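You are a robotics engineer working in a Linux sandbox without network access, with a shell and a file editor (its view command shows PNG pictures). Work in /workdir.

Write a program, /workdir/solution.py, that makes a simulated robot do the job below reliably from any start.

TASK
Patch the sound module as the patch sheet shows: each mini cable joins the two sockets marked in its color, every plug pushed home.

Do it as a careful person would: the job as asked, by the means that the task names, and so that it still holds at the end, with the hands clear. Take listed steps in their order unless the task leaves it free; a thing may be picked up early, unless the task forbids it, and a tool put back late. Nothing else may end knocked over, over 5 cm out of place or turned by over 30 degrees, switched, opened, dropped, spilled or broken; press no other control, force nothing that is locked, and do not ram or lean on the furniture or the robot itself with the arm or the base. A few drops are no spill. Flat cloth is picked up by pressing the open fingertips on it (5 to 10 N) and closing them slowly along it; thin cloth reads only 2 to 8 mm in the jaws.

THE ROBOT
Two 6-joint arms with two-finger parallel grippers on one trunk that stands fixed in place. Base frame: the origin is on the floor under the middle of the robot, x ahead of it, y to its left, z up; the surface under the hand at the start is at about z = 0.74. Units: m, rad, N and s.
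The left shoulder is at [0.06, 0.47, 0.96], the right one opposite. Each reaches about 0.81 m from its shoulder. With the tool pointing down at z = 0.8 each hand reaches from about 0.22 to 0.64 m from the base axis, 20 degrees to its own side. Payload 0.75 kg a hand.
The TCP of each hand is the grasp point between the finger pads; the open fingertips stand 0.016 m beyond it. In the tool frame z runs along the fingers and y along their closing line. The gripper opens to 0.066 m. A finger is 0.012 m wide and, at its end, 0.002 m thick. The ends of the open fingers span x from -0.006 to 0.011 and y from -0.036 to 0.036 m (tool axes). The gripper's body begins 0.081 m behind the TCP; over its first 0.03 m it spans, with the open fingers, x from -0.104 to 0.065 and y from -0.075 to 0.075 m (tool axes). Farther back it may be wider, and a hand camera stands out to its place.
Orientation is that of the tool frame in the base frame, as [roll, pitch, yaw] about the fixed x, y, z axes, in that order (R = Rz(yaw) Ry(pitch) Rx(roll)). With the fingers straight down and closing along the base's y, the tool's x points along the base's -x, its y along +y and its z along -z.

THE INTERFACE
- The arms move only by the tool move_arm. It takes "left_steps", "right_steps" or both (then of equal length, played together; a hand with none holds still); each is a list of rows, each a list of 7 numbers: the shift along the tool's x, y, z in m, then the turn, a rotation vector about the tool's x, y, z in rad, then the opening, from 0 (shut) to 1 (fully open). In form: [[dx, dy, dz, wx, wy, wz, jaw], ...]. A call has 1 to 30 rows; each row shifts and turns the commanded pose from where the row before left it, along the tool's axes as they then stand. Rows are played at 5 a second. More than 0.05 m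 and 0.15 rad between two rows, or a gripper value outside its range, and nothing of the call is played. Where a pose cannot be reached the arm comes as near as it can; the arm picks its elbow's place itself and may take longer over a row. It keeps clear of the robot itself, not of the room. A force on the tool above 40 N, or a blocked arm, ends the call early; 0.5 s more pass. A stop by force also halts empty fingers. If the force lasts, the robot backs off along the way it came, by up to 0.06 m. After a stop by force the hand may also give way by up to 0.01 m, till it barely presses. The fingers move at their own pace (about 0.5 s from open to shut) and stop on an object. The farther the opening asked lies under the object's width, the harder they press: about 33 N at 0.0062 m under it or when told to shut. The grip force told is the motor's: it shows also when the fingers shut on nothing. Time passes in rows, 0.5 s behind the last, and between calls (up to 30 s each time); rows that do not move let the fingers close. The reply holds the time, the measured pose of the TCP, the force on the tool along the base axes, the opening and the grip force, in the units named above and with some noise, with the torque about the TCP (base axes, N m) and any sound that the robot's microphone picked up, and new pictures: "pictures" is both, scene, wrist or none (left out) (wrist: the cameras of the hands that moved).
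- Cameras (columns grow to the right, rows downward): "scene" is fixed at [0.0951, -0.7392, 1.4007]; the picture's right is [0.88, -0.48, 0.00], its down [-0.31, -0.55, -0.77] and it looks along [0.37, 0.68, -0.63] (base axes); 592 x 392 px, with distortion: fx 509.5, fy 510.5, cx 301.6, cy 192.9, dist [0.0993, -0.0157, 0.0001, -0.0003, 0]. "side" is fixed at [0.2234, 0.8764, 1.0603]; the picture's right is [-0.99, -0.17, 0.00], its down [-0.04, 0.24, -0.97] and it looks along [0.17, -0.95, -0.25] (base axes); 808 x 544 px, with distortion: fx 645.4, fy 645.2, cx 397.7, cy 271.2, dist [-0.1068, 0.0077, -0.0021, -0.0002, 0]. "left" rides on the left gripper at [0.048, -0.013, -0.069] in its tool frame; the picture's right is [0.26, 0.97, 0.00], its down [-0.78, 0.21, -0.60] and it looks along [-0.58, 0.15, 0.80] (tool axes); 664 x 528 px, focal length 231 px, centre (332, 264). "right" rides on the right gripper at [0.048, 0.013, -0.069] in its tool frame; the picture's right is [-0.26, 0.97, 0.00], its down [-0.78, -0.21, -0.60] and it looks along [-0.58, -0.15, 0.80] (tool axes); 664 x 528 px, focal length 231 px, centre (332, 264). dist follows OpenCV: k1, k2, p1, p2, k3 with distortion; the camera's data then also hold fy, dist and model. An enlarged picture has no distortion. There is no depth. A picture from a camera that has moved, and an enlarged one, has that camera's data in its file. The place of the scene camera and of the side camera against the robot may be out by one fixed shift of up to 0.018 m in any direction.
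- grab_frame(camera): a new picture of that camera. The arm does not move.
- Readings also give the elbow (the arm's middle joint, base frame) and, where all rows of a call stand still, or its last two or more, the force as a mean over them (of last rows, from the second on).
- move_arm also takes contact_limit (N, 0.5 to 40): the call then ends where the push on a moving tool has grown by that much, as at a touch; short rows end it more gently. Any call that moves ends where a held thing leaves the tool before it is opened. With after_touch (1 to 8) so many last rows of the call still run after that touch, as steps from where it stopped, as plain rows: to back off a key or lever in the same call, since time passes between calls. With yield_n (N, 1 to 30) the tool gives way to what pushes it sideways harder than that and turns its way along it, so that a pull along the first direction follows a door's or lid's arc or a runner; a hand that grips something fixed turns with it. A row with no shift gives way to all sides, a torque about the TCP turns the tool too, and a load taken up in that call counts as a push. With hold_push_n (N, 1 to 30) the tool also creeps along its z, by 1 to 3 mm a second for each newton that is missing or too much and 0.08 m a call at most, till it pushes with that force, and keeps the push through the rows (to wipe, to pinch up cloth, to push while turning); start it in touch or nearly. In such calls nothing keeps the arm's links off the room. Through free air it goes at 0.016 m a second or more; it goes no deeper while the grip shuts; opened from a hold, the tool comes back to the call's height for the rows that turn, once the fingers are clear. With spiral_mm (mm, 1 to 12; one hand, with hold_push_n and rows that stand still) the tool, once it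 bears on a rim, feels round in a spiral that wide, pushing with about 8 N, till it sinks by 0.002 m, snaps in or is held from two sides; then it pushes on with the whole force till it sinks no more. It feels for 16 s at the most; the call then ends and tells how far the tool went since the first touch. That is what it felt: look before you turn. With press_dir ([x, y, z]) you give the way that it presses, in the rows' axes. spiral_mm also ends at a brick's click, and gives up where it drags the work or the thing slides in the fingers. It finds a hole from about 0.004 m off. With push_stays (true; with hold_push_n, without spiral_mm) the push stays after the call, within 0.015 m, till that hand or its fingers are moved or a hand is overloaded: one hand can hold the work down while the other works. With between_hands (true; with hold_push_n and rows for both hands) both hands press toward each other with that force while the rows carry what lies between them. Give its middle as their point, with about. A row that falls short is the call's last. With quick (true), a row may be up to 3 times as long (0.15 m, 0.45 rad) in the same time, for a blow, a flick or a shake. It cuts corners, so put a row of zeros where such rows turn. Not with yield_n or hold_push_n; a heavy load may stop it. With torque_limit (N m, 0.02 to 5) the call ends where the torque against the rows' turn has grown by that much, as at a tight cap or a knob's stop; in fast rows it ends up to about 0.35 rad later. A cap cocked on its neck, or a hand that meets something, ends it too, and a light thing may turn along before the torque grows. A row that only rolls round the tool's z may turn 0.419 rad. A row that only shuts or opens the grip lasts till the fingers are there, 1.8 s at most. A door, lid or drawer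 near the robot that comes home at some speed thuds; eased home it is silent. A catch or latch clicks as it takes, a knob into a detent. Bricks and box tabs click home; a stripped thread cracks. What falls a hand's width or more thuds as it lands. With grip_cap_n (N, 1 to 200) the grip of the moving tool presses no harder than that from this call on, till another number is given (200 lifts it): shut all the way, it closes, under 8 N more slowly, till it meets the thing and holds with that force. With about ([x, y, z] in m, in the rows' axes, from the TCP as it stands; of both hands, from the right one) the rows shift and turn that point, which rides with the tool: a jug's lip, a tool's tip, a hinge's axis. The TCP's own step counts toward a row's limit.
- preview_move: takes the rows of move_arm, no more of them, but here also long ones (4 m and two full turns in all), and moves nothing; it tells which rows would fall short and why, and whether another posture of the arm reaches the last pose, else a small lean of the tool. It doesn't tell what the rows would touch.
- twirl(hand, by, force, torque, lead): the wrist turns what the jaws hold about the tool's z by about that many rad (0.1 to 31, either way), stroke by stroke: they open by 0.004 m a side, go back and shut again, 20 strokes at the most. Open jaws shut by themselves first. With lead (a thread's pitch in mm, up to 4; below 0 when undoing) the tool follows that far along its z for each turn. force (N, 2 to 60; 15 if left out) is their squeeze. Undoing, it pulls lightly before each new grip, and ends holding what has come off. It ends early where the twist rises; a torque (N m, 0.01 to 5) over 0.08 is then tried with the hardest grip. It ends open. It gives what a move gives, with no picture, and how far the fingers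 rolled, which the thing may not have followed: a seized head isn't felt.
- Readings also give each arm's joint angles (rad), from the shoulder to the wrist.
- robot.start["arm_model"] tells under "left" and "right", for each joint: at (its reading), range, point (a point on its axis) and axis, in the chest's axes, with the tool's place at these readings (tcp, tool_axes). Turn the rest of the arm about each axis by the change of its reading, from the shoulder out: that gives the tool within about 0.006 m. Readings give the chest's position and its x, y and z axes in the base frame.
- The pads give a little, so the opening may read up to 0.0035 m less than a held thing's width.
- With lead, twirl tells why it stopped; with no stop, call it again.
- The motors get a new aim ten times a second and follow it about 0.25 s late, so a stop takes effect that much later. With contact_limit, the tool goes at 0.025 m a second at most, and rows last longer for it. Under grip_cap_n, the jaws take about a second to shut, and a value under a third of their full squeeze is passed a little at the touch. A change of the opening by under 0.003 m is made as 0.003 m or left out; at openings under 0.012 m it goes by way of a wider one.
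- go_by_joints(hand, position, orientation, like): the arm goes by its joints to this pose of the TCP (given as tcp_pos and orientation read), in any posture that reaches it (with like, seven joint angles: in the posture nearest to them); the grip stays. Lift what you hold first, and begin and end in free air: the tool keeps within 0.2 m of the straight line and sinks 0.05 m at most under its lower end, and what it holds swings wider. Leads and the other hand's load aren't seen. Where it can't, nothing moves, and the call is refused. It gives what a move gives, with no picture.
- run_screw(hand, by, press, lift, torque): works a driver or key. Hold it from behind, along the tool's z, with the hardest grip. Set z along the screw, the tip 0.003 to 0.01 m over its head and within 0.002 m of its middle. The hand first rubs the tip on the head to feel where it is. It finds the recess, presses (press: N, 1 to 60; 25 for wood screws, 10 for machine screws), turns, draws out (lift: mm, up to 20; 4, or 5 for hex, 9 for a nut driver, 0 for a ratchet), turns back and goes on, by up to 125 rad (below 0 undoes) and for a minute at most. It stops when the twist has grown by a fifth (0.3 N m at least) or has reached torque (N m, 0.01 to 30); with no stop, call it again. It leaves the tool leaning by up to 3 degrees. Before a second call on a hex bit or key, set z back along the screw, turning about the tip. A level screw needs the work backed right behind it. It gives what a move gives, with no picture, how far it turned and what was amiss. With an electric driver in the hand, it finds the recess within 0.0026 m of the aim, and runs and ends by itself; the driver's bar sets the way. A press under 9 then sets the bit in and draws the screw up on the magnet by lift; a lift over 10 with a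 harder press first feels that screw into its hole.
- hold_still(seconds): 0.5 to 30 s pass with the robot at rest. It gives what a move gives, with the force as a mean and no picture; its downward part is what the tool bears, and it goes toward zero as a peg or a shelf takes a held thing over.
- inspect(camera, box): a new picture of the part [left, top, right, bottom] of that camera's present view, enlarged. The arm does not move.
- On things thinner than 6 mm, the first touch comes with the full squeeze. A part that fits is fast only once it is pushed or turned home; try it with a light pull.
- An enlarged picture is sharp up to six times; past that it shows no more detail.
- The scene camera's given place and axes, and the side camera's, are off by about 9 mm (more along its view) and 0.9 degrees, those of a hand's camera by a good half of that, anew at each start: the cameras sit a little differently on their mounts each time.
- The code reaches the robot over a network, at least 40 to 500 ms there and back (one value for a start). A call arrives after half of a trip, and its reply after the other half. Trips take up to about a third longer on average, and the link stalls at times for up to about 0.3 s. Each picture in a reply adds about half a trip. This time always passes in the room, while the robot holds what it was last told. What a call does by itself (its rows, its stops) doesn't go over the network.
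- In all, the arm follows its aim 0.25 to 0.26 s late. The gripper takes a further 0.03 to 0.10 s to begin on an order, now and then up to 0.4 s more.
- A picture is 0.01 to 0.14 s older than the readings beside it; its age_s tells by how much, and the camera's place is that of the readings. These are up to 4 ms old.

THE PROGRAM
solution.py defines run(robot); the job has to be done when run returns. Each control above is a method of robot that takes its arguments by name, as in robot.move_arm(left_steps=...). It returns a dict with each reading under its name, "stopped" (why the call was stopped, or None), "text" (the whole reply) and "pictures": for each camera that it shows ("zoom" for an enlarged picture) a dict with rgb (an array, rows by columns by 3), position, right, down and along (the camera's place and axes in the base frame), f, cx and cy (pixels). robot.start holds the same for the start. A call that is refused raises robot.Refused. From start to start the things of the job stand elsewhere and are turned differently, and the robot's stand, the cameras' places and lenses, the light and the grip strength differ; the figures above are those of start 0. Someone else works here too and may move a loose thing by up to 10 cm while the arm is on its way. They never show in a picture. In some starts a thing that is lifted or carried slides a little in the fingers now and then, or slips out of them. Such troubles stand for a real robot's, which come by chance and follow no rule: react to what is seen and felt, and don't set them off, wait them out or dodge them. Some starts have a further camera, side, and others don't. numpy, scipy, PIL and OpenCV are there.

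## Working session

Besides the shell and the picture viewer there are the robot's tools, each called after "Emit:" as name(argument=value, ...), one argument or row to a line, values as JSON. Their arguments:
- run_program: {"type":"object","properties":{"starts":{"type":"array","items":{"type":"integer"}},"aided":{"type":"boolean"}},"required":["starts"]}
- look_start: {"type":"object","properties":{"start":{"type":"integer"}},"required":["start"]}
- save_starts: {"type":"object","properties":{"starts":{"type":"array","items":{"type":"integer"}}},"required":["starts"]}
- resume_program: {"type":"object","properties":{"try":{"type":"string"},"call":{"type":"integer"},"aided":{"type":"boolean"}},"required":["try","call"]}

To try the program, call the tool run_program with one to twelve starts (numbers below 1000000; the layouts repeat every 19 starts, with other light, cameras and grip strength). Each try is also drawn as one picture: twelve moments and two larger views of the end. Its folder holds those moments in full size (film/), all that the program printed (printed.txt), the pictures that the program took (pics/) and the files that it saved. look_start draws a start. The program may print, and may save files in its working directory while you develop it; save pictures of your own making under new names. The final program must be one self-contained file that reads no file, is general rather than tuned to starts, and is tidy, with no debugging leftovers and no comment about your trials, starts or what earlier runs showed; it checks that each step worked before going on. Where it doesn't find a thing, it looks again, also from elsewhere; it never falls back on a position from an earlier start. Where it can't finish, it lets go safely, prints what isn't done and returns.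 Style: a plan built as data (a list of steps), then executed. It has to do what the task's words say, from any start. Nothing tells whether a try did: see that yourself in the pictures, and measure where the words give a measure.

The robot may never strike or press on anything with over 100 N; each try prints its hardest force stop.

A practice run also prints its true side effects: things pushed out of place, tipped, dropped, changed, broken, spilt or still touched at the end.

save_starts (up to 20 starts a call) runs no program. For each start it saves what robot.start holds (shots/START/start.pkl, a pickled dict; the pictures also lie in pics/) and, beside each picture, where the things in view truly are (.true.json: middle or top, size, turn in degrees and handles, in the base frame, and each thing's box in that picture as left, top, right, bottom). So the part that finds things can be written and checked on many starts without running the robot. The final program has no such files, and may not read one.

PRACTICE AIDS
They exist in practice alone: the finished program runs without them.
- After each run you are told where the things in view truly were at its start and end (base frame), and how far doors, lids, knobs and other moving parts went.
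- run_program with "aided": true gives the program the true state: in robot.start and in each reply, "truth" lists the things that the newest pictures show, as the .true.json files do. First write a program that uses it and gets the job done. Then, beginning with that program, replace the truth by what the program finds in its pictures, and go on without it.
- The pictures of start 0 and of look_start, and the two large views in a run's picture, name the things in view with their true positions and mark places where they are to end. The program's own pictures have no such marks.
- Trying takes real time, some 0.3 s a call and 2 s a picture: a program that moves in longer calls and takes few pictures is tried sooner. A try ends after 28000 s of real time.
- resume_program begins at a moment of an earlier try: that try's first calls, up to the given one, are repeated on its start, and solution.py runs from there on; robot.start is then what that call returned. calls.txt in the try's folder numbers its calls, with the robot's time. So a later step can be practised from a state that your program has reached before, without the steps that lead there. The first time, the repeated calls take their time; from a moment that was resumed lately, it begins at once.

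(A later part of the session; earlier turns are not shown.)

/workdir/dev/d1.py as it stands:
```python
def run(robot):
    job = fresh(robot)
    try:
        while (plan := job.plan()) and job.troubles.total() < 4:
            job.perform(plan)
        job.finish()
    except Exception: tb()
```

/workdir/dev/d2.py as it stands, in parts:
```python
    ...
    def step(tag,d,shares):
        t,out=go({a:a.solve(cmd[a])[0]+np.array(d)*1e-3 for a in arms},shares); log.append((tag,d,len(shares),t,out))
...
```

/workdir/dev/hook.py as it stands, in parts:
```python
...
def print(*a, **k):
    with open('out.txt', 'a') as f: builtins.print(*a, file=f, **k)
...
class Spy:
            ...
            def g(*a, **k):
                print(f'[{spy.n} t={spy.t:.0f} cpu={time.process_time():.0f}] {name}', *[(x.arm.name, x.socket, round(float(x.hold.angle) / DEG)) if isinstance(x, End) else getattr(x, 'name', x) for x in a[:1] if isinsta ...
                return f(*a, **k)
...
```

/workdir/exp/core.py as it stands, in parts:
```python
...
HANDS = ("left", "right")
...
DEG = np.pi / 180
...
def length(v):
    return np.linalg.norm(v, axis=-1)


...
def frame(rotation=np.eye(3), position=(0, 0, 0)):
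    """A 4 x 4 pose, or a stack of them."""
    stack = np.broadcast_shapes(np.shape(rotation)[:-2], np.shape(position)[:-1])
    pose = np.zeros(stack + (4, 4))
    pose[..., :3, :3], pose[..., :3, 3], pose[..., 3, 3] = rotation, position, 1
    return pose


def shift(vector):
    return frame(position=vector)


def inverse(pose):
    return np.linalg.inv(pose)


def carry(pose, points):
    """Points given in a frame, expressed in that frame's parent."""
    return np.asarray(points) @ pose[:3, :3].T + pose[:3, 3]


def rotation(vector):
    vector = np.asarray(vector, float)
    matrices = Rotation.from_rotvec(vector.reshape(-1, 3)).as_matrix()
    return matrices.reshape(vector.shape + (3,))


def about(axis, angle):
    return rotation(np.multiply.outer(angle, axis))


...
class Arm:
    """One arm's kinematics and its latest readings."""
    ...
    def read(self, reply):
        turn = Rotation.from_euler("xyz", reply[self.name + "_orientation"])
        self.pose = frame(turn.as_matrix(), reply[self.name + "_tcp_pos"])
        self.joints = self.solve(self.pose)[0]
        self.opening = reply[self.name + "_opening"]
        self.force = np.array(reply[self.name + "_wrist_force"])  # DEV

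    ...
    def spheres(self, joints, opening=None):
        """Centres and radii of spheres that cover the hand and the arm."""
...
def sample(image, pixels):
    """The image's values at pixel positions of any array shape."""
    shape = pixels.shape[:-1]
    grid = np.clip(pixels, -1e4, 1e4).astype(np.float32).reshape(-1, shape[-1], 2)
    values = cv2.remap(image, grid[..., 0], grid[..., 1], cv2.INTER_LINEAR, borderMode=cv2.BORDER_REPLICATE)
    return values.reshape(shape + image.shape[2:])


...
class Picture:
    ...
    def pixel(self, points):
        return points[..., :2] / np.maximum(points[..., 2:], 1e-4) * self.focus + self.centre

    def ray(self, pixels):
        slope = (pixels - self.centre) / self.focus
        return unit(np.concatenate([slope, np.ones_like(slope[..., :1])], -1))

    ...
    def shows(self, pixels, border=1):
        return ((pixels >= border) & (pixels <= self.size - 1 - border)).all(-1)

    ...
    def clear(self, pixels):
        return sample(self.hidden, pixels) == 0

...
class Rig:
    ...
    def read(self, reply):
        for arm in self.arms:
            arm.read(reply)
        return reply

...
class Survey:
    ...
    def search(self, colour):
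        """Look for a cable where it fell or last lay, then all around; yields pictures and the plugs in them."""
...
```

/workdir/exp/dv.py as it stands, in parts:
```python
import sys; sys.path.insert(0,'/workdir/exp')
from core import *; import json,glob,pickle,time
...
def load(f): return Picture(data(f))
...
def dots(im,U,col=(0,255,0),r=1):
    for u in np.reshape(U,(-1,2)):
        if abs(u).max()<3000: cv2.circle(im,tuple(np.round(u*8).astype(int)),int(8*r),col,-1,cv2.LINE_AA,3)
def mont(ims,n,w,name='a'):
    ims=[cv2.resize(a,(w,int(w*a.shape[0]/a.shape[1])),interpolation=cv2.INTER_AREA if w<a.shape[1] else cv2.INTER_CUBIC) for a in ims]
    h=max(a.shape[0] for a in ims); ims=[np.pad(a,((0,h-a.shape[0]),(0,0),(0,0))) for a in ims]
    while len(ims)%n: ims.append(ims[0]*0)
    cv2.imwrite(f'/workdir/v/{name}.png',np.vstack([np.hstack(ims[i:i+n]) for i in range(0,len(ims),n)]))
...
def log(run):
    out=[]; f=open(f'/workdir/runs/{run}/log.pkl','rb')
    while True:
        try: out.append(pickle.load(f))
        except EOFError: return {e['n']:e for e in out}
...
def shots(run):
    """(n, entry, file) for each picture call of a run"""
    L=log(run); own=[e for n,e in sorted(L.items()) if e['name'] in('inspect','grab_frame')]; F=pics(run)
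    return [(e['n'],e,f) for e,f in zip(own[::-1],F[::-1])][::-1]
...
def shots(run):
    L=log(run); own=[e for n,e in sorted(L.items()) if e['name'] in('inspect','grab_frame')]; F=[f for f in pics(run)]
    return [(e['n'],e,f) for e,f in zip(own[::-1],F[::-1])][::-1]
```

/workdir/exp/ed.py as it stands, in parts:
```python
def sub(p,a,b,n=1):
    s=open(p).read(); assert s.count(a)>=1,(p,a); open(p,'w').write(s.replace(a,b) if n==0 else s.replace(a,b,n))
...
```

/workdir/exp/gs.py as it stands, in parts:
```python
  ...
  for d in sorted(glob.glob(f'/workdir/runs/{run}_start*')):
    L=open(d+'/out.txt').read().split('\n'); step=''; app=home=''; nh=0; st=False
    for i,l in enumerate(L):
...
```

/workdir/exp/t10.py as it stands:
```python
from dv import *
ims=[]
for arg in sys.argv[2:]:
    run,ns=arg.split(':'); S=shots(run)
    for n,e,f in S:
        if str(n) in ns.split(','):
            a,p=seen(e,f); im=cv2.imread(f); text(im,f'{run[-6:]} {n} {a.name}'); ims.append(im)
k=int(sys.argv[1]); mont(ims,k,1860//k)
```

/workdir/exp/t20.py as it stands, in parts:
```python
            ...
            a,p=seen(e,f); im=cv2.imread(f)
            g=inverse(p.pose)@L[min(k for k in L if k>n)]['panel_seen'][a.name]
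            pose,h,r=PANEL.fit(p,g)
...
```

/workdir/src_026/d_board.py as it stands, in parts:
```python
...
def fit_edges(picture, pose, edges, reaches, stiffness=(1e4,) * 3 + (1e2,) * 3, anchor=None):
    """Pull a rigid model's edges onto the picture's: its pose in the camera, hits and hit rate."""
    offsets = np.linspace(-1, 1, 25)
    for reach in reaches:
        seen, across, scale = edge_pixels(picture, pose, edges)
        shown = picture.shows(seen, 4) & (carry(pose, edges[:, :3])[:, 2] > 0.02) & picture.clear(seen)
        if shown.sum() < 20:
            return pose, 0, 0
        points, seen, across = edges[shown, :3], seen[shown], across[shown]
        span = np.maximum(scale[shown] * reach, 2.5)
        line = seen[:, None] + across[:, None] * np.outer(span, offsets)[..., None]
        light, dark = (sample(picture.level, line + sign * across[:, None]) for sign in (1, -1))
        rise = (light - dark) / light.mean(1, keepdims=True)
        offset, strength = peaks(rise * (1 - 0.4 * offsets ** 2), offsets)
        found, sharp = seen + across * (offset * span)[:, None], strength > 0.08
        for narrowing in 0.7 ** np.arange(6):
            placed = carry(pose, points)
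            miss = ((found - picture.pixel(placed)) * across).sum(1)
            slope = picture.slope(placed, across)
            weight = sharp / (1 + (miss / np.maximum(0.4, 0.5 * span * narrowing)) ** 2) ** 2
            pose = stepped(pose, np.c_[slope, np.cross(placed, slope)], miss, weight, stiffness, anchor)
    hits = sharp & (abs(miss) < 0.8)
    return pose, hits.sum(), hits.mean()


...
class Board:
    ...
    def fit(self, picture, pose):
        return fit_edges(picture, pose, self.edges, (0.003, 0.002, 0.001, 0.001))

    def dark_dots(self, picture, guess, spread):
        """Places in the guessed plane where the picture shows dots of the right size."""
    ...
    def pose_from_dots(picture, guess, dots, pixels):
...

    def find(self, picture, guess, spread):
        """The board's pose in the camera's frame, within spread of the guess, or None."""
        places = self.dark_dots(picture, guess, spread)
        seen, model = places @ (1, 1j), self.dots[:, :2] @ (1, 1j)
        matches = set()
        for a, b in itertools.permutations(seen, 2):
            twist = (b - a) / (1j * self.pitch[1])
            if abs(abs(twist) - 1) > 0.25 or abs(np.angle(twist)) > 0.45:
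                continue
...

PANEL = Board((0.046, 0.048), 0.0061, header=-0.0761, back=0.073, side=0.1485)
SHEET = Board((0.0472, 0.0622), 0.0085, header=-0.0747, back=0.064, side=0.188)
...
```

View /workdir/v/a.png

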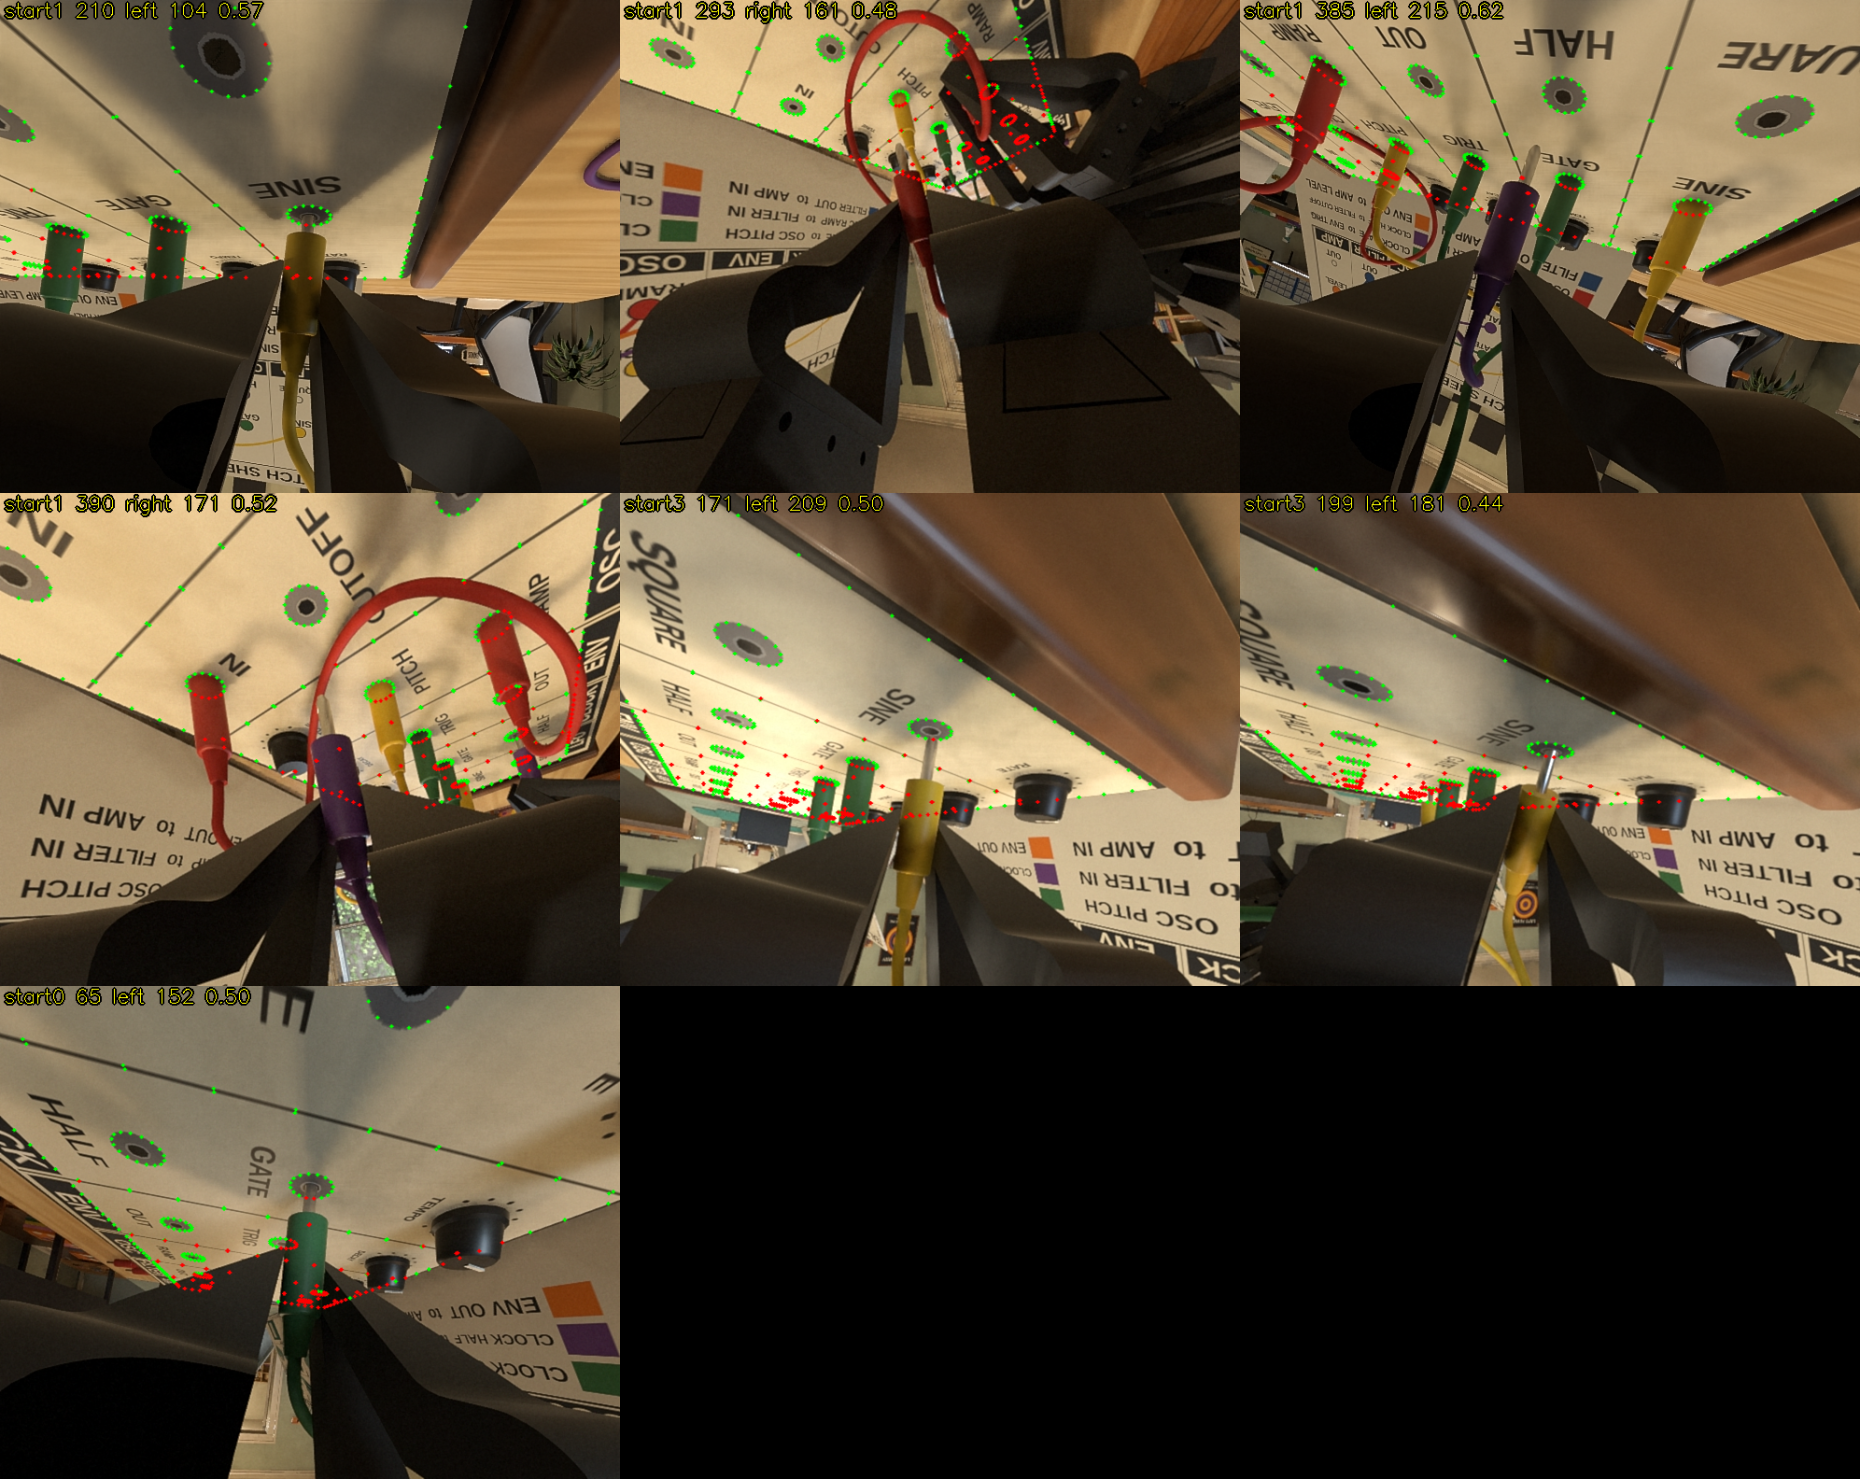

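```bash
cd /workdir && cat exp/ed.py && cat > /tmp/e1.py <<'E'
import sys; sys.path.insert(0,'/workdir/exp')
from ed import *
f='/workdir/src/d_board.py'
sub(f,'''    hits = sharp & (abs(miss) < 0.8)
    return pose, hits.sum(), hits.mean()''','''    hits = sharp & (abs(miss) < 0.8)
    return pose, hits.sum(), np.average(hits, weights=scale[shown].clip(1, 4000))''')
s=open(f).read()
a=s.index('    def find(self, picture, guess, spread):'); b=s.index('PANEL = Board')
s=s[:a]+'''    def settle(self, picture, pose, pixels):
        """Fit the board from a rough pose: first to the nearest of the dots at these pixels, then to edges."""
        rays, eye = picture.ray(pixels) @ pose[:3, :3], inverse(pose)[:3, 3]
        gaps = length(self.dots[:, None] - eye + rays * eye[2] / rays[:, 2:])
        near = gaps.min(1, initial=1) < 0.011
        if near.sum() >= 4:
            pose = self.pose_from_dots(picture, pose, self.dots[near], pixels[gaps.argmin(1)[near]])
        return self.fit(picture, pose)

    def find(self, picture, guess, spread, marks=()):
        """The board's pose in the camera's frame, within spread of the guess, or None.

        marks are pairs of a point on the board and the colour that it has.
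        """
        places = self.dark_dots(picture, guess, spread)
        pixels = picture.pixel(carry(guess, np.c_[places, np.zeros(len(places))]))
        seen, model = places @ (1, 1j), self.dots[:, :2] @ (1, 1j)
        matches = set()
        for a, b in itertools.permutations(seen, 2):
            twist = (b - a) / (1j * self.pitch[1])
            if abs(abs(twist) - 1) > 0.25 or abs(np.angle(twist)) > 0.45:
                continue
            for dot in model[abs(model - a) < 1.3 * spread]:
                gaps = abs((a + twist * (model - dot))[:, None] - seen)
                near = gaps.min(1) < 0.005 + 0.05 * abs(model - dot)
                if near.sum() >= 3:
                    matches.add(tuple(np.where(near, gaps.argmin(1), -1)))
        steps = [step for step in (seen[:5, None] - model).ravel() if abs(step) < min(spread, 0.045)]
        starts = [guess @ shift((step.real, step.imag, 0)) for step in [0j] + steps[:5]]
        starts += [self.pose_from_dots(picture, guess, self.dots[match >= 0], pixels[match[match >= 0]])
                   for match in map(np.array, sorted(matches, key=lambda m: m.count(-1))[:4])]
        likeness = {colour: picture.likeness(colour) for _, colour in marks}

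        def merit(fit):
            spots = [(picture.pixel(carry(fit[0], [point])), colour) for point, colour in marks]
            shares = [sample(likeness[colour], spot)[0] for spot, colour in spots if picture.shows(spot) & picture.clear(spot)]
            return fit[1] * fit[2] * (0.3 + np.mean(shares + [0.5]))

        def best_of(starts):
            return max([fit for start in starts for fit in (self.fit(picture, start), self.settle(picture, start, pixels))], key=merit)

        best = best_of(starts)
        # The pattern repeats: where the guess is loose, the neighbouring readings must fit worse.
        for _ in range(4 if spread > 0.02 else 0):
            rival = best_of([best[0] @ shift([*step, 0]) for step in [(0, 1), (0, -1), (1, 0), (-1, 0)] * self.pitch])
            if merit(rival) <= merit(best):
                break
            best = rival
        self.last = best  # DEV
        return best[0] if best[1] >= (70 if spread > 0.02 else 30) and best[2] >= 0.45 else None


'''+s[b:]
open(f,'w').write(s)
E
python3 /tmp/e1.py && python3 build.py dev/d1.py && cd exp && cat > t21.py <<'E'
from dv import *
import re
rng=np.random.default_rng(0); tot=collections.Counter(); T=[]
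for d in sorted(glob.glob('/workdir/runs/02[56]_start*')):
    run=d.split('/')[-1]; L=log(run)
    ns={int(m)+1 for m in re.findall(r'\[(\d+) t=\d+ cpu=\d+\] enter',open(d+'/out.txt').read())}
    for n,e,f in shots(run):
        if n not in ns: continue
        a,p=seen(e,f); W=e['world']; g=inverse(p.pose)@W['panel']
        marks=[(PANEL.dot(s)+0.014*Z,c) for s,c in W['entered'].items() if s in W['seated']]
        s=PANEL.find(p,g,0.05,marks); b=PANEL.last
        nxt=L[min(k for k in L if k>n)]['panel_seen'].get(a.name)
        off=lambda s:((p.pose@s-W['panel'])[:3,3]*1e3).round()
        ref=s if s is not None else b[0]
        res=''
        for k in range(8):
            P=frame(rotation(rng.normal(size=3)*1.7*DEG),rng.normal(size=3)*0.005)
            g2=P@g
            if k>=6: g2=g@frame(about(Z,rng.normal()*5*DEG),[*rng.uniform(-.07,.07,2),0])
            t=time.process_time(); s2=PANEL.find(p,g2,0.05 if k<6 else 0.15,marks); T.append(time.process_time()-t)
            r='-' if s2 is None else '.' if length((s2-ref)[:3,3])<0.01 else 'X'
            res+=r; tot[r]+=1
        print(run,n,a.name,len(marks),s is not None,b[1],round(b[2],2),off(ref),res)
print(tot,np.mean(T))
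E
python3 t21.py
```

```text
def sub(p,a,b,n=1):
    s=open(p).read(); assert s.count(a)>=1,(p,a); open(p,'w').write(s.replace(a,b) if n==0 else s.replace(a,b,n))
def between(p,a,b,new):
    s=open(p).read(); i=s.index(a); j=s.index(b,i) if b else len(s); open(p,'w').write(s[:i]+new+s[j:])
026_start0 55 left 0 True 250 0.86 [-4.  3. -1.] ........
026_start0 66 right 0 True 285 0.9 [ 6. -8.  0.] ........
026_start0 244 left 2 True 286 0.8 [-2.  1.  1.] ........
026_start0 255 right 2 True 307 0.9 [ 6. -8. -0.] ........
026_start0 322 left 4 True 315 0.84 [-2. 13. -7.] ........
026_start0 347 right 4 False 73 0.31 [-5. 18.  3.] ..-....-
026_start1 56 left 0 True 264 0.87 [-11.  -4. -10.] ........
026_start1 83 left 0 True 277 0.84 [ -8.  -2. -12.] ........
026_start1 94 right 0 True 322 0.91 [  1.   0. -11.] ........
026_start1 174 left 2 True 348 0.89 [ -3. -16.   7.] ........
026_start1 200 left 2 True 328 0.86 [ -6. -16.   6.] ........
026_start1 211 right 2 True 299 0.9 [ 3. -2. -9.] ........
026_start1 271 left 4 False 87 0.28 [  8. -10.   5.] -....---
026_start1 278 left 4 True 276 0.81 [12. -9. 13.] ........
026_start1 293 right 4 True 162 0.63 [16.  5.  3.] ........
026_start1 361 left 6 True 322 0.81 [  2. -18.  13.] ..-...-.
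026_start1 388 right 6 True 273 0.83 [17.  4.  2.] ........
026_start2 56 left 0 True 288 0.87 [ 8.  1. -0.] ........
026_start2 65 right 0 True 271 0.83 [ 6. -4. -7.] ........
026_start3 61 left 0 True 309 0.88 [-22.  -1. -11.] ........
026_start3 70 right 0 True 278 0.92 [-12.  11.  -4.] ........
026_start3 129 left 2 True 222 0.74 [-28. -10.  -8.] ........
026_start3 151 left 2 True 284 0.8 [-27.  -6. -11.] ........
026_start3 186 right 2 True 355 0.87 [-9. 11. -1.] ........
Counter({'.': 184, '-': 8}) 0.35345500256250006
```

```bash
cd /workdir/exp && cat mock.py | head -90; python3 - <<'E'
from dv import *
st=pickle.load(open('/workdir/runs/026_start2/start.pkl','rb'))
arms=[Arm(n,st) for n in HANDS]
for run,n in (('026_start2',75),('026_start2',100),('026_start0',84),('026_start1',136),('026_start3',80),('026_start1',219),('026_start1',303)):
    e=log(run); e=e[min(k for k in e if k>=n)]
    (a,ar),(b,br)=(arm.spheres(x['joints'],x['opening']) for arm,x in zip(arms,e['arms']))
    G=length(a[:,None]-b)-ar[:,None]-br
    i,j=np.unravel_index(G.argmin(),G.shape)
    body=np.ones(len(ar),bool); body[10:16]=False
    print(run,n,'min',G.min().round(3),i,j,'body',G[body][:,body].min().round(3),np.unravel_index(np.where(body[:,None]&body,G,9).argmin(),G.shape),'head',[round(np.degrees(np.arctan2(x['pose'][1,2],x['pose'][0,2]))) for x in e['arms']],[x['joints'].round(2) for x in e['arms']], e['world']['panel'][:2,3].round(3))
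E
```

```text
import sys; sys.path.insert(0,'/workdir/exp')
import core, pickle, time, traceback, numpy as np
from core import *
np.set_printoptions(precision=3, suppress=True, linewidth=190)
LAY=pickle.load(open('/workdir/exp/lay.pkl','rb'))
WIRING={'green':[(1,1),(1,2)],'yellow':[(1,0),(1,3)],'red':[(0,3),(2,4)],'purple':[(0,1),(1,4)],'blue':[(0,4),(2,5)],'orange':[(0,2),(1,5)]}
V='-v' in sys.argv; BAND='-b' in sys.argv
core.print=(lambda *a,**k: print(*a)) if V else (lambda *a,**k: print('    !',*a) if not str(a[0]).startswith(' ') else None)
class Fake:
    class Refused(Exception): pass
    def __init__(s,n):
        s.start=pickle.load(open(f'/workdir/shots/{n}/start.pkl','rb')); s.arms=[Arm(h,s.start) for h in HANDS]
        s.cmd={a.name:a.pose.copy() for a in s.arms}; s.t=0; s.job=None; s.worst={}; s.step=''; s.times={}; s.info=None; s.band=None; s.needs={}
    def tick(s,dt): s.t+=dt; s.times[s.step.split()[0]]=s.times.get(s.step.split()[0],0)+dt
    def reply(s,text=''):
        r=dict(text=text,stopped=None,time=s.t)
        for a in s.arms:
            T=a.links(a.joints)[0]
            r.update({a.name+'_tcp_pos':T[:3,3],a.name+'_orientation':Rotation.from_matrix(T[:3,:3]).as_euler('xyz'),a.name+'_opening':a.opening,a.name+'_wrist_force':[0,0,0]})
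        return r
    def note(s,k,v):
        if v<s.worst.get(k,(9,))[0]: s.worst[k]=(round(float(v),3),s.step,s.info)
    def move_arm(s,**kw):
        n=max(len(kw.get(a.name+'_steps',[])) for a in s.arms); assert 1<=n<=30,n
        pressing=sys._getframe(2).f_code.co_name=='press'
        for i in range(n):
            for a in s.arms:
                if a.name+'_steps' in kw:
                    row=np.array(kw[a.name+'_steps'][i]); assert length(row[:3])<=.05 and length(row[3:6])<=.15 and 0<=row[6]<=1,(row,s.step)
                    s.cmd[a.name]=s.cmd[a.name]@frame(rotation(row[3:6]),row[:3]); q,m=a.solve(s.cmd[a.name])
                    a.joints=np.clip(a.joints,q-a.play(q),q+a.play(q)); a.opening=row[6]*.066 or .0095
                    s.info=(a.name,[sys._getframe(k).f_code.co_name for k in (2,3,4)],i,n,q.round(2).tolist()); s.note('margin',m)
                    if not pressing and s.job.world.panel is not None:
                        g=s.job.world.gaps(a,a.joints)
                        if 'pick' not in s.step: s.note('table',g[0])
                        s.note('deck',g[1:4].min()); s.note('module',g[4:6].min())
                        if len(g)>7: s.note('plugs',g[6:-1].min() if a.opening<.02 else 1)
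                        if len(g)>6: s.note('sheet',g[-1])
            s.note('arms',gap_between(s.arms,[a.joints for a in s.arms]))
            s.band_step()
        s.tick(n/5+0.8)
        return s.reply('snap' if pressing and n==7 else '')
    def band_step(s):
        J=s.job; G=[a.grip for a in J.arms]; col=[g.colour for g in G if g]
        if not col or not BAND: s.band=None; return
        plugs=[]
        for a,g in zip(s.arms,G):
            if g: plugs.append(a.links(a.joints)[0]@g.plug)
            else:
                k=[k for k in J.world.seated if J.world.entered[k]==col[0]]
                if not k: s.band=None; return
                plugs.append(plug_frame(J.world.socket(k[0]),-Z,PIN))
        E=np.array([on_axis(p,PLUG_END+.012) for p in plugs]); S=[a.spheres(a.joints) for a in s.arms]
        C=np.vstack([c for c,r in S]); R=np.hstack([r for c,r in S])+.001
        if s.band is None: s.band=np.linspace(E[0],E[1],40); s.prev=(E,C)
        E0,C0=s.prev; n=int(max(abs(C-C0).max(),abs(E-E0).max())/.002)+2; B=s.band
        for f in np.linspace(0,1,n+1)[1:]:
            c=C0+(C-C0)*f; B[[0,-1]]=E0+(E-E0)*f
            for it in range(3):
                for _ in range(2): B[1:-1]=(B[:-2]+B[2:]+B[1:-1])/3
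                d=B[1:-1,None]-c; l=length(d); B[1:-1]+=(d/l[...,None]*(R-l).clip(0)[...,None]).sum(1)
            w=np.r_[0,np.cumsum(length(np.diff(B,axis=0)))]; B=np.transpose([np.interp(np.linspace(0,w[-1],40),w,x) for x in B.T])
        s.band=B; s.prev=(E,C); need=w[-1]+.024; s.needs.setdefault(s.step,[]).append(round(need,3))
        if not (s.info[1][1]=='straight' and s.info[1][2]=='take_hanging'): s.note('-need',-need)
    def hold_still(s,seconds): s.tick(seconds+.3); return s.reply()
class Pic:
    def __init__(s,pose): s.pose=pose
    def likeness(s,c): return np.zeros((8,8),np.float32)
    def pixel(s,p): return p[...,:2]*0
def trial(n,seed=0):
    rng=np.random.default_rng(n+100*seed); L=LAY[n]; robot=Fake(n); job=robot.job=Job(robot)
    def look(arm,target=None,size=0):
        robot.tick(.4)
        if target is not None:
            px=arm.lens.pixel(carry(inverse(arm.pose@arm.mount),target)); robot.note('view',min(px.min(),(arm.lens.size-px).min())/1000)
        return Pic(arm.pose@arm.mount)
    job.rig.look=look
    PANEL.find=lambda p,g,s: inverse(p.pose)@L['panel']; PANEL.last=(0,0,0); core.find_mount=lambda p,m,o: m
    def read_sheet():
        guess=frame(about(Y,-SHEET_SLOPE),job.world.panel[:3,3]+(0.22,0,0.135)); job.world.sheet=guess@shift(0.04*Z)
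        arm=sorted(job.arms,key=lambda arm:-arm.side*guess[1,3])[0]; other=job.rig.other(arm)
        job.rig.route({arm:job.survey.view(arm,guess[:3,3],0.36,60*DEG),other:other.home}); job.world.sheet=L['sheet']; job.world.wiring=WIRING
    job.survey.read_sheet=read_sheet
    lying={c:[plug_frame(np.array(p),about(Z,np.radians(y-90))[:,0],0.025) for p,y in v.items()] for c,v in L['plugs'].items()}
    for c in WIRING: lying.setdefault(c,[plug_frame(np.array([.38,-.4,.745]),-X,.025)])
    hang={}
    def plugs_in(picture,colour,plane,spread,*a):
        holders=[a for a in job.arms if a.grip]
        if 'draw_out' in robot.step or 'push_home' in robot.step: return [plug_frame(job.world.socket(k),-Z,PIN) for k in WIRING[colour]]
        if holders:
026_start2 75 min 0.037 10 11 body 0.048 (np.int64(16), np.int64(17)) head [-74, 32] [array([-0.58,  0.54,  2.01, -1.93,  0.6 ,  2.46]), array([ 1.08,  0.76,  1.36, -0.99,  0.46,  1.44])] [0.406 0.036]
026_start2 100 min 0.028 10 11 body 0.046 (np.int64(16), np.int64(17)) head [-74, 37] [array([-0.59,  0.55,  2.01, -1.93,  0.6 ,  2.46]), array([ 1.09,  0.78,  1.48, -1.72,  0.37,  2.08])] [0.406 0.036]
026_start0 84 min 0.033 10 15 body 0.044 (np.int64(16), np.int64(17)) head [-82, 20] [array([-0.59,  0.68,  1.62, -1.25,  0.62,  1.91]), array([ 1.  ,  0.83,  1.32, -1.11,  0.53,  1.56])] [ 0.47  -0.005]
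026_start1 136 min 0.031 14 17 body 0.033 (np.int64(4), np.int64(4)) head [-90, 20] [array([-0.88,  0.72,  1.52, -1.05,  0.53,  1.43]), array([ 1.07,  0.52,  2.  , -1.78,  0.55,  2.37])] [ 0.383 -0.104]
026_start3 80 min 0.018 10 13 body 0.023 (np.int64(16), np.int64(17)) head [-74, 32] [array([-0.53,  0.68,  1.57, -1.02,  0.56,  1.44]), array([ 0.97,  0.99,  1.01, -0.81,  0.44,  1.2 ])] [0.513 0.038]
026_start1 219 min 0.034 6 9 body 0.034 (np.int64(6), np.int64(9)) head [-17, 17] [array([-1.23,  0.7 ,  1.65,  1.42,  0.71, -1.82]), array([ 1.  ,  0.46,  2.1 , -1.76,  0.5 ,  2.34])] [ 0.383 -0.104]
026_start1 303 min 0.078 16 9 body 0.078 (np.int64(16), np.int64(9)) head [-34, 70] [array([-1.28,  0.95,  1.07,  0.92,  0.63, -1.28]), array([ 0.42,  0.52,  2.02,  1.76,  0.61, -2.22])] [ 0.383 -0.104]
```

```bash
cd /workdir/exp && sed -n '/^\[64 /,/^\[145/p' ../runs/026_start2/out.txt | cut -c1-110 | head -32; python3 t10.py 3 026_start2:65,67,69,71,73,75,77,79,100; cat ../runs/026_start2/printed.txt | head -20
```

```text
[64 t=98 cpu=6] enter ('right', (1, 2), 48)
   panel [ 6.3 -4.3 -6.9] 268 0.8
   grip 1.0 [  1.1   1.8 -32.9] [47.8 -5.2]
   pin [-2.5  2.  33.9] [-1.9 -1.5] 109 0.72 [-4.3 -3.   3. ]
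   grip 0.97 [  1.    1.4 -33.3] [46.4 -5.6]
   pin [-5.2  7.5 17.9] [ 0.5 -0.3] 111 0.7 [-0.7  8.4  6.8]
   grip 0.97 [  1.    1.3 -33.1] [47.7 -6.7]
   pin [-8.8  7.2 11. ] [-0.2 -0.3] 121 0.74 [-0.5 17.9  8.8]
   grip 1.0 [  1.    1.6 -33. ] [48.4 -7. ]
   pin [ 1.4  1.9 23.1] [-0.   0.6] 105 0.71 [-0.6 15.7  5.2]
    try [-0.5 -0.2  0. ]
      aim [0.4 3.1] 23.1 [  0.   40.    0.  -24.  -16.3   9.4]
   grip 0.97 [  1.    1.6 -32.9] [49.5 -7. ]
   pin [ 4.1  2.2 24.9] [-0.2  0.4] 96 0.67 [-2.1  8.6  4.6]
      aim [-2.1  3.1] 24.9 [  0.   39.6   0.    8.6 -18.8 -24.7]
   grip 0.97 [  0.8   1.1 -33. ] [52.1 -6.8]
   pin [ 4.2  2.4 24.6] [-0.6  0.1] 97 0.68 [-2.1  7.7  2. ]
      aim [-2.2  2.8] 24.6 [  0.   38.7  -0.   12.3 -17.  -26.7]
   grip 1.0 [  1.1   1.8 -32.8] [47.6 -7.2]
   pin [ 4.7  3.6 23.7] [-0.6  0.3] 102 0.71 [-0.7 10.1  2.8]
      aim [-2.7  1.5] 22.5 [  0.   35.3   0.   30.  -10.2 -39.1]
   grip 0.97 [  0.9   1.3 -33.2] [47.5 -7.4]
   pin [ 3.1  4.2 22.4] [-0.8  0.2] 102 0.7 [0.3 8.1 2.7]
      aim [-1.3  0.6] 21.8 [  0.   34.2   0.   15.5  -4.5 -19.6]
   grip 0.93 [  0.7   0.4 -33.3] [53.  -6.8]
   pin [ 0.6  3.7 21.3] [-2.5 -1. ] 101 0.7 [-2.6  4.4  2.4]
      aim [1.2 0.9] 21.3 [  0.   35.8   0.  -23.2  -4.   20.7]
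      peck [ 12.8  43.3 -19.5  -6.9  -9.   -3.9] [-12.8  24.9  19.5   9.4   4.    1.4]
   grip 0.97 [  1.3   1.8 -32.8] [54.6 -8.5]
   pin [-7.6  8.5  1.2] [-3.4 -3. ] 130 0.76 [-5.   9.2 13.8]
   grip 1.0 [  1.3   2.1 -32.8] [57.4 -6.7]
   pin [ 1.  -1.8 24.4] [-0.6 -0.4] 107 0.73 [ 1.2 10.   1.1]
```

View /workdir/v/a.png

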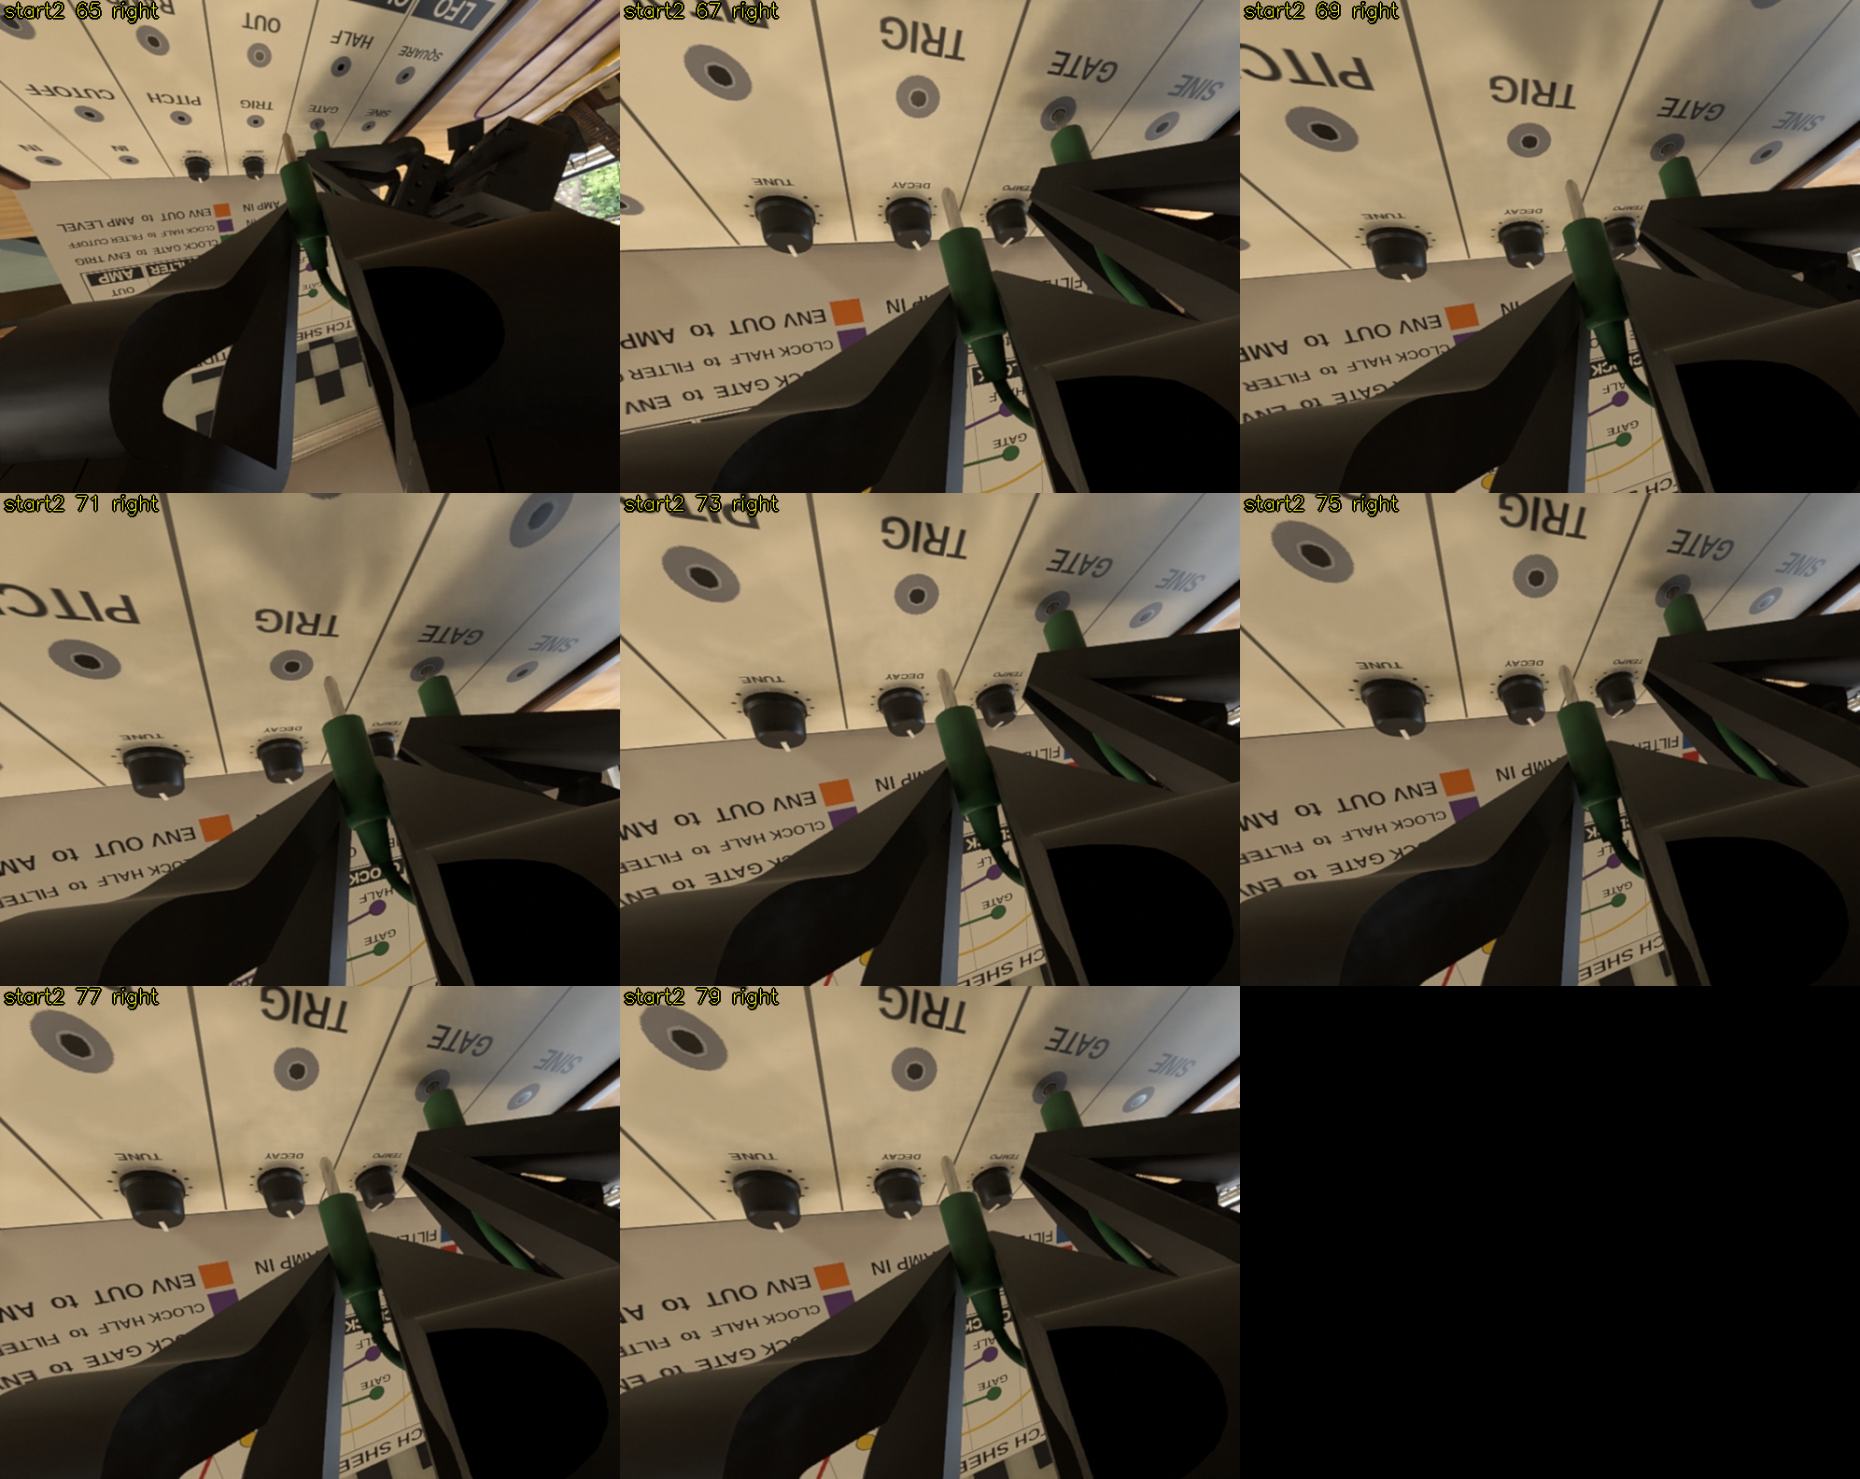

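```bash
cd /workdir/exp && python3 - <<'E'
from dv import *
import re
L=log('026_start2')
for n in list(range(55,90))+list(range(143,153)):
    if n not in L or L[n]['name']!='move_arm': continue
    t=L[n]['text']; g=lambda k: re.search(k+r': (.*)',t)[1]
    print(n,list(L[n]['kw'])[0][0],'L',g('left_tcp_pos'),g('left_wrist_force'),g('left_moment'),' R',g('right_tcp_pos'),g('right_wrist_force'),g('right_moment'))
E
ls ../runs/026_start2/film
```

```text
55 l L [0.3552, 0.1028, 0.8901] [1.8, -6.0, -3.2] [0.22, -0.02, -0.02]  R [0.3464, 0.0658, 0.898] [-0.5, 5.9, 6.0] [-0.26, -0.06, -0.14]
57 l L [0.4174, 0.1067, 0.8582] [-4.2, -0.1, 0.9] [0.26, -0.14, 0.25]  R [0.3487, 0.0619, 0.8894] [1.6, 2.6, 1.3] [0.06, 0.05, 0.07]
59 l L [0.4169, 0.1107, 0.8359] [0.8, 0.6, 2.3] [0.07, -0.01, -0.02]  R [0.3489, 0.0608, 0.8873] [0.7, -0.2, 1.1] [0.08, -0.02, 0.1]
61 l L [0.4182, 0.1072, 0.8405] [-1.9, 0.6, 1.8] [0.2, -0.06, 0.08]  R [0.349, 0.0605, 0.8864] [-0.1, -0.3, 1.9] [0.11, -0.02, 0.06]
63 l L [0.4157, 0.1092, 0.8233] [-1.9, 2.6, 6.6] [0.24, -0.05, 0.07]  R [0.3489, 0.0597, 0.8857] [-0.7, -0.9, 1.1] [0.1, 0.0, 0.1]
66 r L [0.4157, 0.1092, 0.823] [-0.4, -0.4, 5.3] [0.41, -0.02, 0.07]  R [0.4148, 0.0593, 0.8548] [-4.3, -3.0, 3.0] [-0.1, -0.04, 0.0]
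68 r L [0.4156, 0.1092, 0.821] [3.8, -4.4, 0.7] [0.45, -0.16, 0.08]  R [0.4121, 0.0637, 0.8394] [-0.7, 8.4, 6.8] [-0.2, -0.03, -0.1]
70 r L [0.4148, 0.1087, 0.8197] [4.4, -6.8, -3.7] [0.69, -0.25, 0.16]  R [0.409, 0.0636, 0.8324] [-0.5, 17.9, 8.8] [-0.32, -0.03, -0.13]
72 r L [0.4148, 0.1086, 0.8196] [4.4, -7.5, -1.5] [0.77, 0.0, 0.11]  R [0.4186, 0.057, 0.8441] [-0.6, 15.7, 5.2] [-0.34, -0.04, -0.17]
74 r L [0.415, 0.1085, 0.8196] [3.8, -4.6, 1.2] [0.74, 0.02, 0.08]  R [0.4215, 0.0571, 0.8457] [-2.1, 8.6, 4.6] [-0.26, -0.04, -0.13]
76 r L [0.4152, 0.1086, 0.8195] [2.6, -3.5, 2.4] [0.65, 0.05, 0.1]  R [0.4218, 0.0575, 0.8455] [-2.1, 7.7, 2.0] [-0.23, -0.08, -0.08]
78 r L [0.4152, 0.1086, 0.8195] [2.5, -3.3, 1.8] [0.6, 0.0, 0.15]  R [0.4226, 0.0586, 0.8447] [-0.7, 10.1, 2.8] [-0.24, -0.03, -0.12]
80 r L [0.4153, 0.1086, 0.8195] [2.9, -2.4, 1.2] [0.53, 0.02, 0.09]  R [0.4214, 0.0592, 0.8436] [0.3, 8.1, 2.7] [-0.23, -0.06, -0.09]
82 r L [0.4153, 0.1085, 0.8195] [2.2, -4.2, 0.8] [0.55, 0.01, 0.13]  R [0.4196, 0.0595, 0.8423] [-2.6, 4.4, 2.4] [-0.1, -0.07, 0.01]
84 r L [0.4153, 0.1083, 0.819] [5.9, -8.8, -3.5] [0.7, -0.18, 0.11]  R [0.4127, 0.066, 0.823] [-5.0, 9.2, 13.8] [-0.18, -0.04, -0.03]
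86 r L [0.4153, 0.1083, 0.8188] [3.2, -4.6, 1.6] [0.56, -0.03, 0.08]  R [0.4191, 0.0538, 0.846] [1.2, 10.0, 1.1] [-0.17, -0.04, -0.1]
88 r L [0.4154, 0.1083, 0.8188] [4.0, -6.7, -0.4] [0.76, -0.12, 0.18]  R [0.4134, 0.0595, 0.8325] [-2.6, 9.8, 9.3] [-0.22, -0.08, -0.13]
144 r L [0.4151, 0.1073, 0.8174] [6.5, -7.3, -1.5] [0.63, -0.18, 0.15]  R [0.4198, 0.0578, 0.8304] [-3.1, 5.9, 9.0] [-0.18, 0.08, 0.04]
146 r L [0.4151, 0.1073, 0.8174] [5.3, -7.9, -2.1] [0.59, -0.11, 0.12]  R [0.42, 0.0583, 0.8303] [-1.2, 6.5, 7.9] [-0.15, 0.08, 0.06]
147 r L [0.4152, 0.1077, 0.8174] [3.6, -4.3, 0.2] [0.26, -0.08, 0.08]  R [0.425, 0.048, 0.8551] [1.6, 6.7, -3.0] [-0.05, -0.11, -0.1]
149 l L [0.4111, 0.111, 0.8177] [13.0, -14.9, -21.1] [0.08, -0.15, 0.01]  R [0.4247, 0.0482, 0.8579] [0.7, 7.2, -1.4] [-0.08, -0.12, -0.16]
150 l L [0.407, 0.1131, 0.8179] [12.4, -14.4, -22.6] [0.22, -0.08, 0.01]  R [0.4238, 0.0487, 0.8589] [0.5, 7.2, -0.6] [-0.08, -0.11, -0.15]
151 l L [0.4033, 0.115, 0.8177] [14.4, -16.2, -25.3] [0.48, -0.17, 0.13]  R [0.4231, 0.0493, 0.8595] [-0.2, 8.0, -0.5] [-0.07, -0.05, -0.12]
152 l L [0.4029, 0.1151, 0.8178] [9.2, -11.6, -18.5] [0.48, -0.1, 0.0]  R [0.4229, 0.0494, 0.8597] [0.3, 7.6, -0.6] [-0.1, -0.1, -0.13]
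00_0s.png
01_16s.png
02_34s.png
03_54s.png
04_71s.png
05_89s.png
06_112s.png
07_132s.png
08_158s.png
09_187s.png
10_222s.png
11_258s.png
```

```bash
cd /workdir/exp && python3 - <<'E'
from dv import *
F=sorted(glob.glob('/workdir/runs/026_start2/film/*.png'))
ims=[cv2.imread(F[i]) for i in (4,5,6,9)]; print(ims[0].shape)
mont(ims,2,930,'b')
print([n for n,e,f in shots('026_start2') if 40<n<66])
E
python3 t10.py 4 026_start2:45,49,51,54,56,58,60,65
```

```text
(400, 640, 3)
[43, 47, 49, 51, 54, 56, 58, 60, 62, 64, 65]
```

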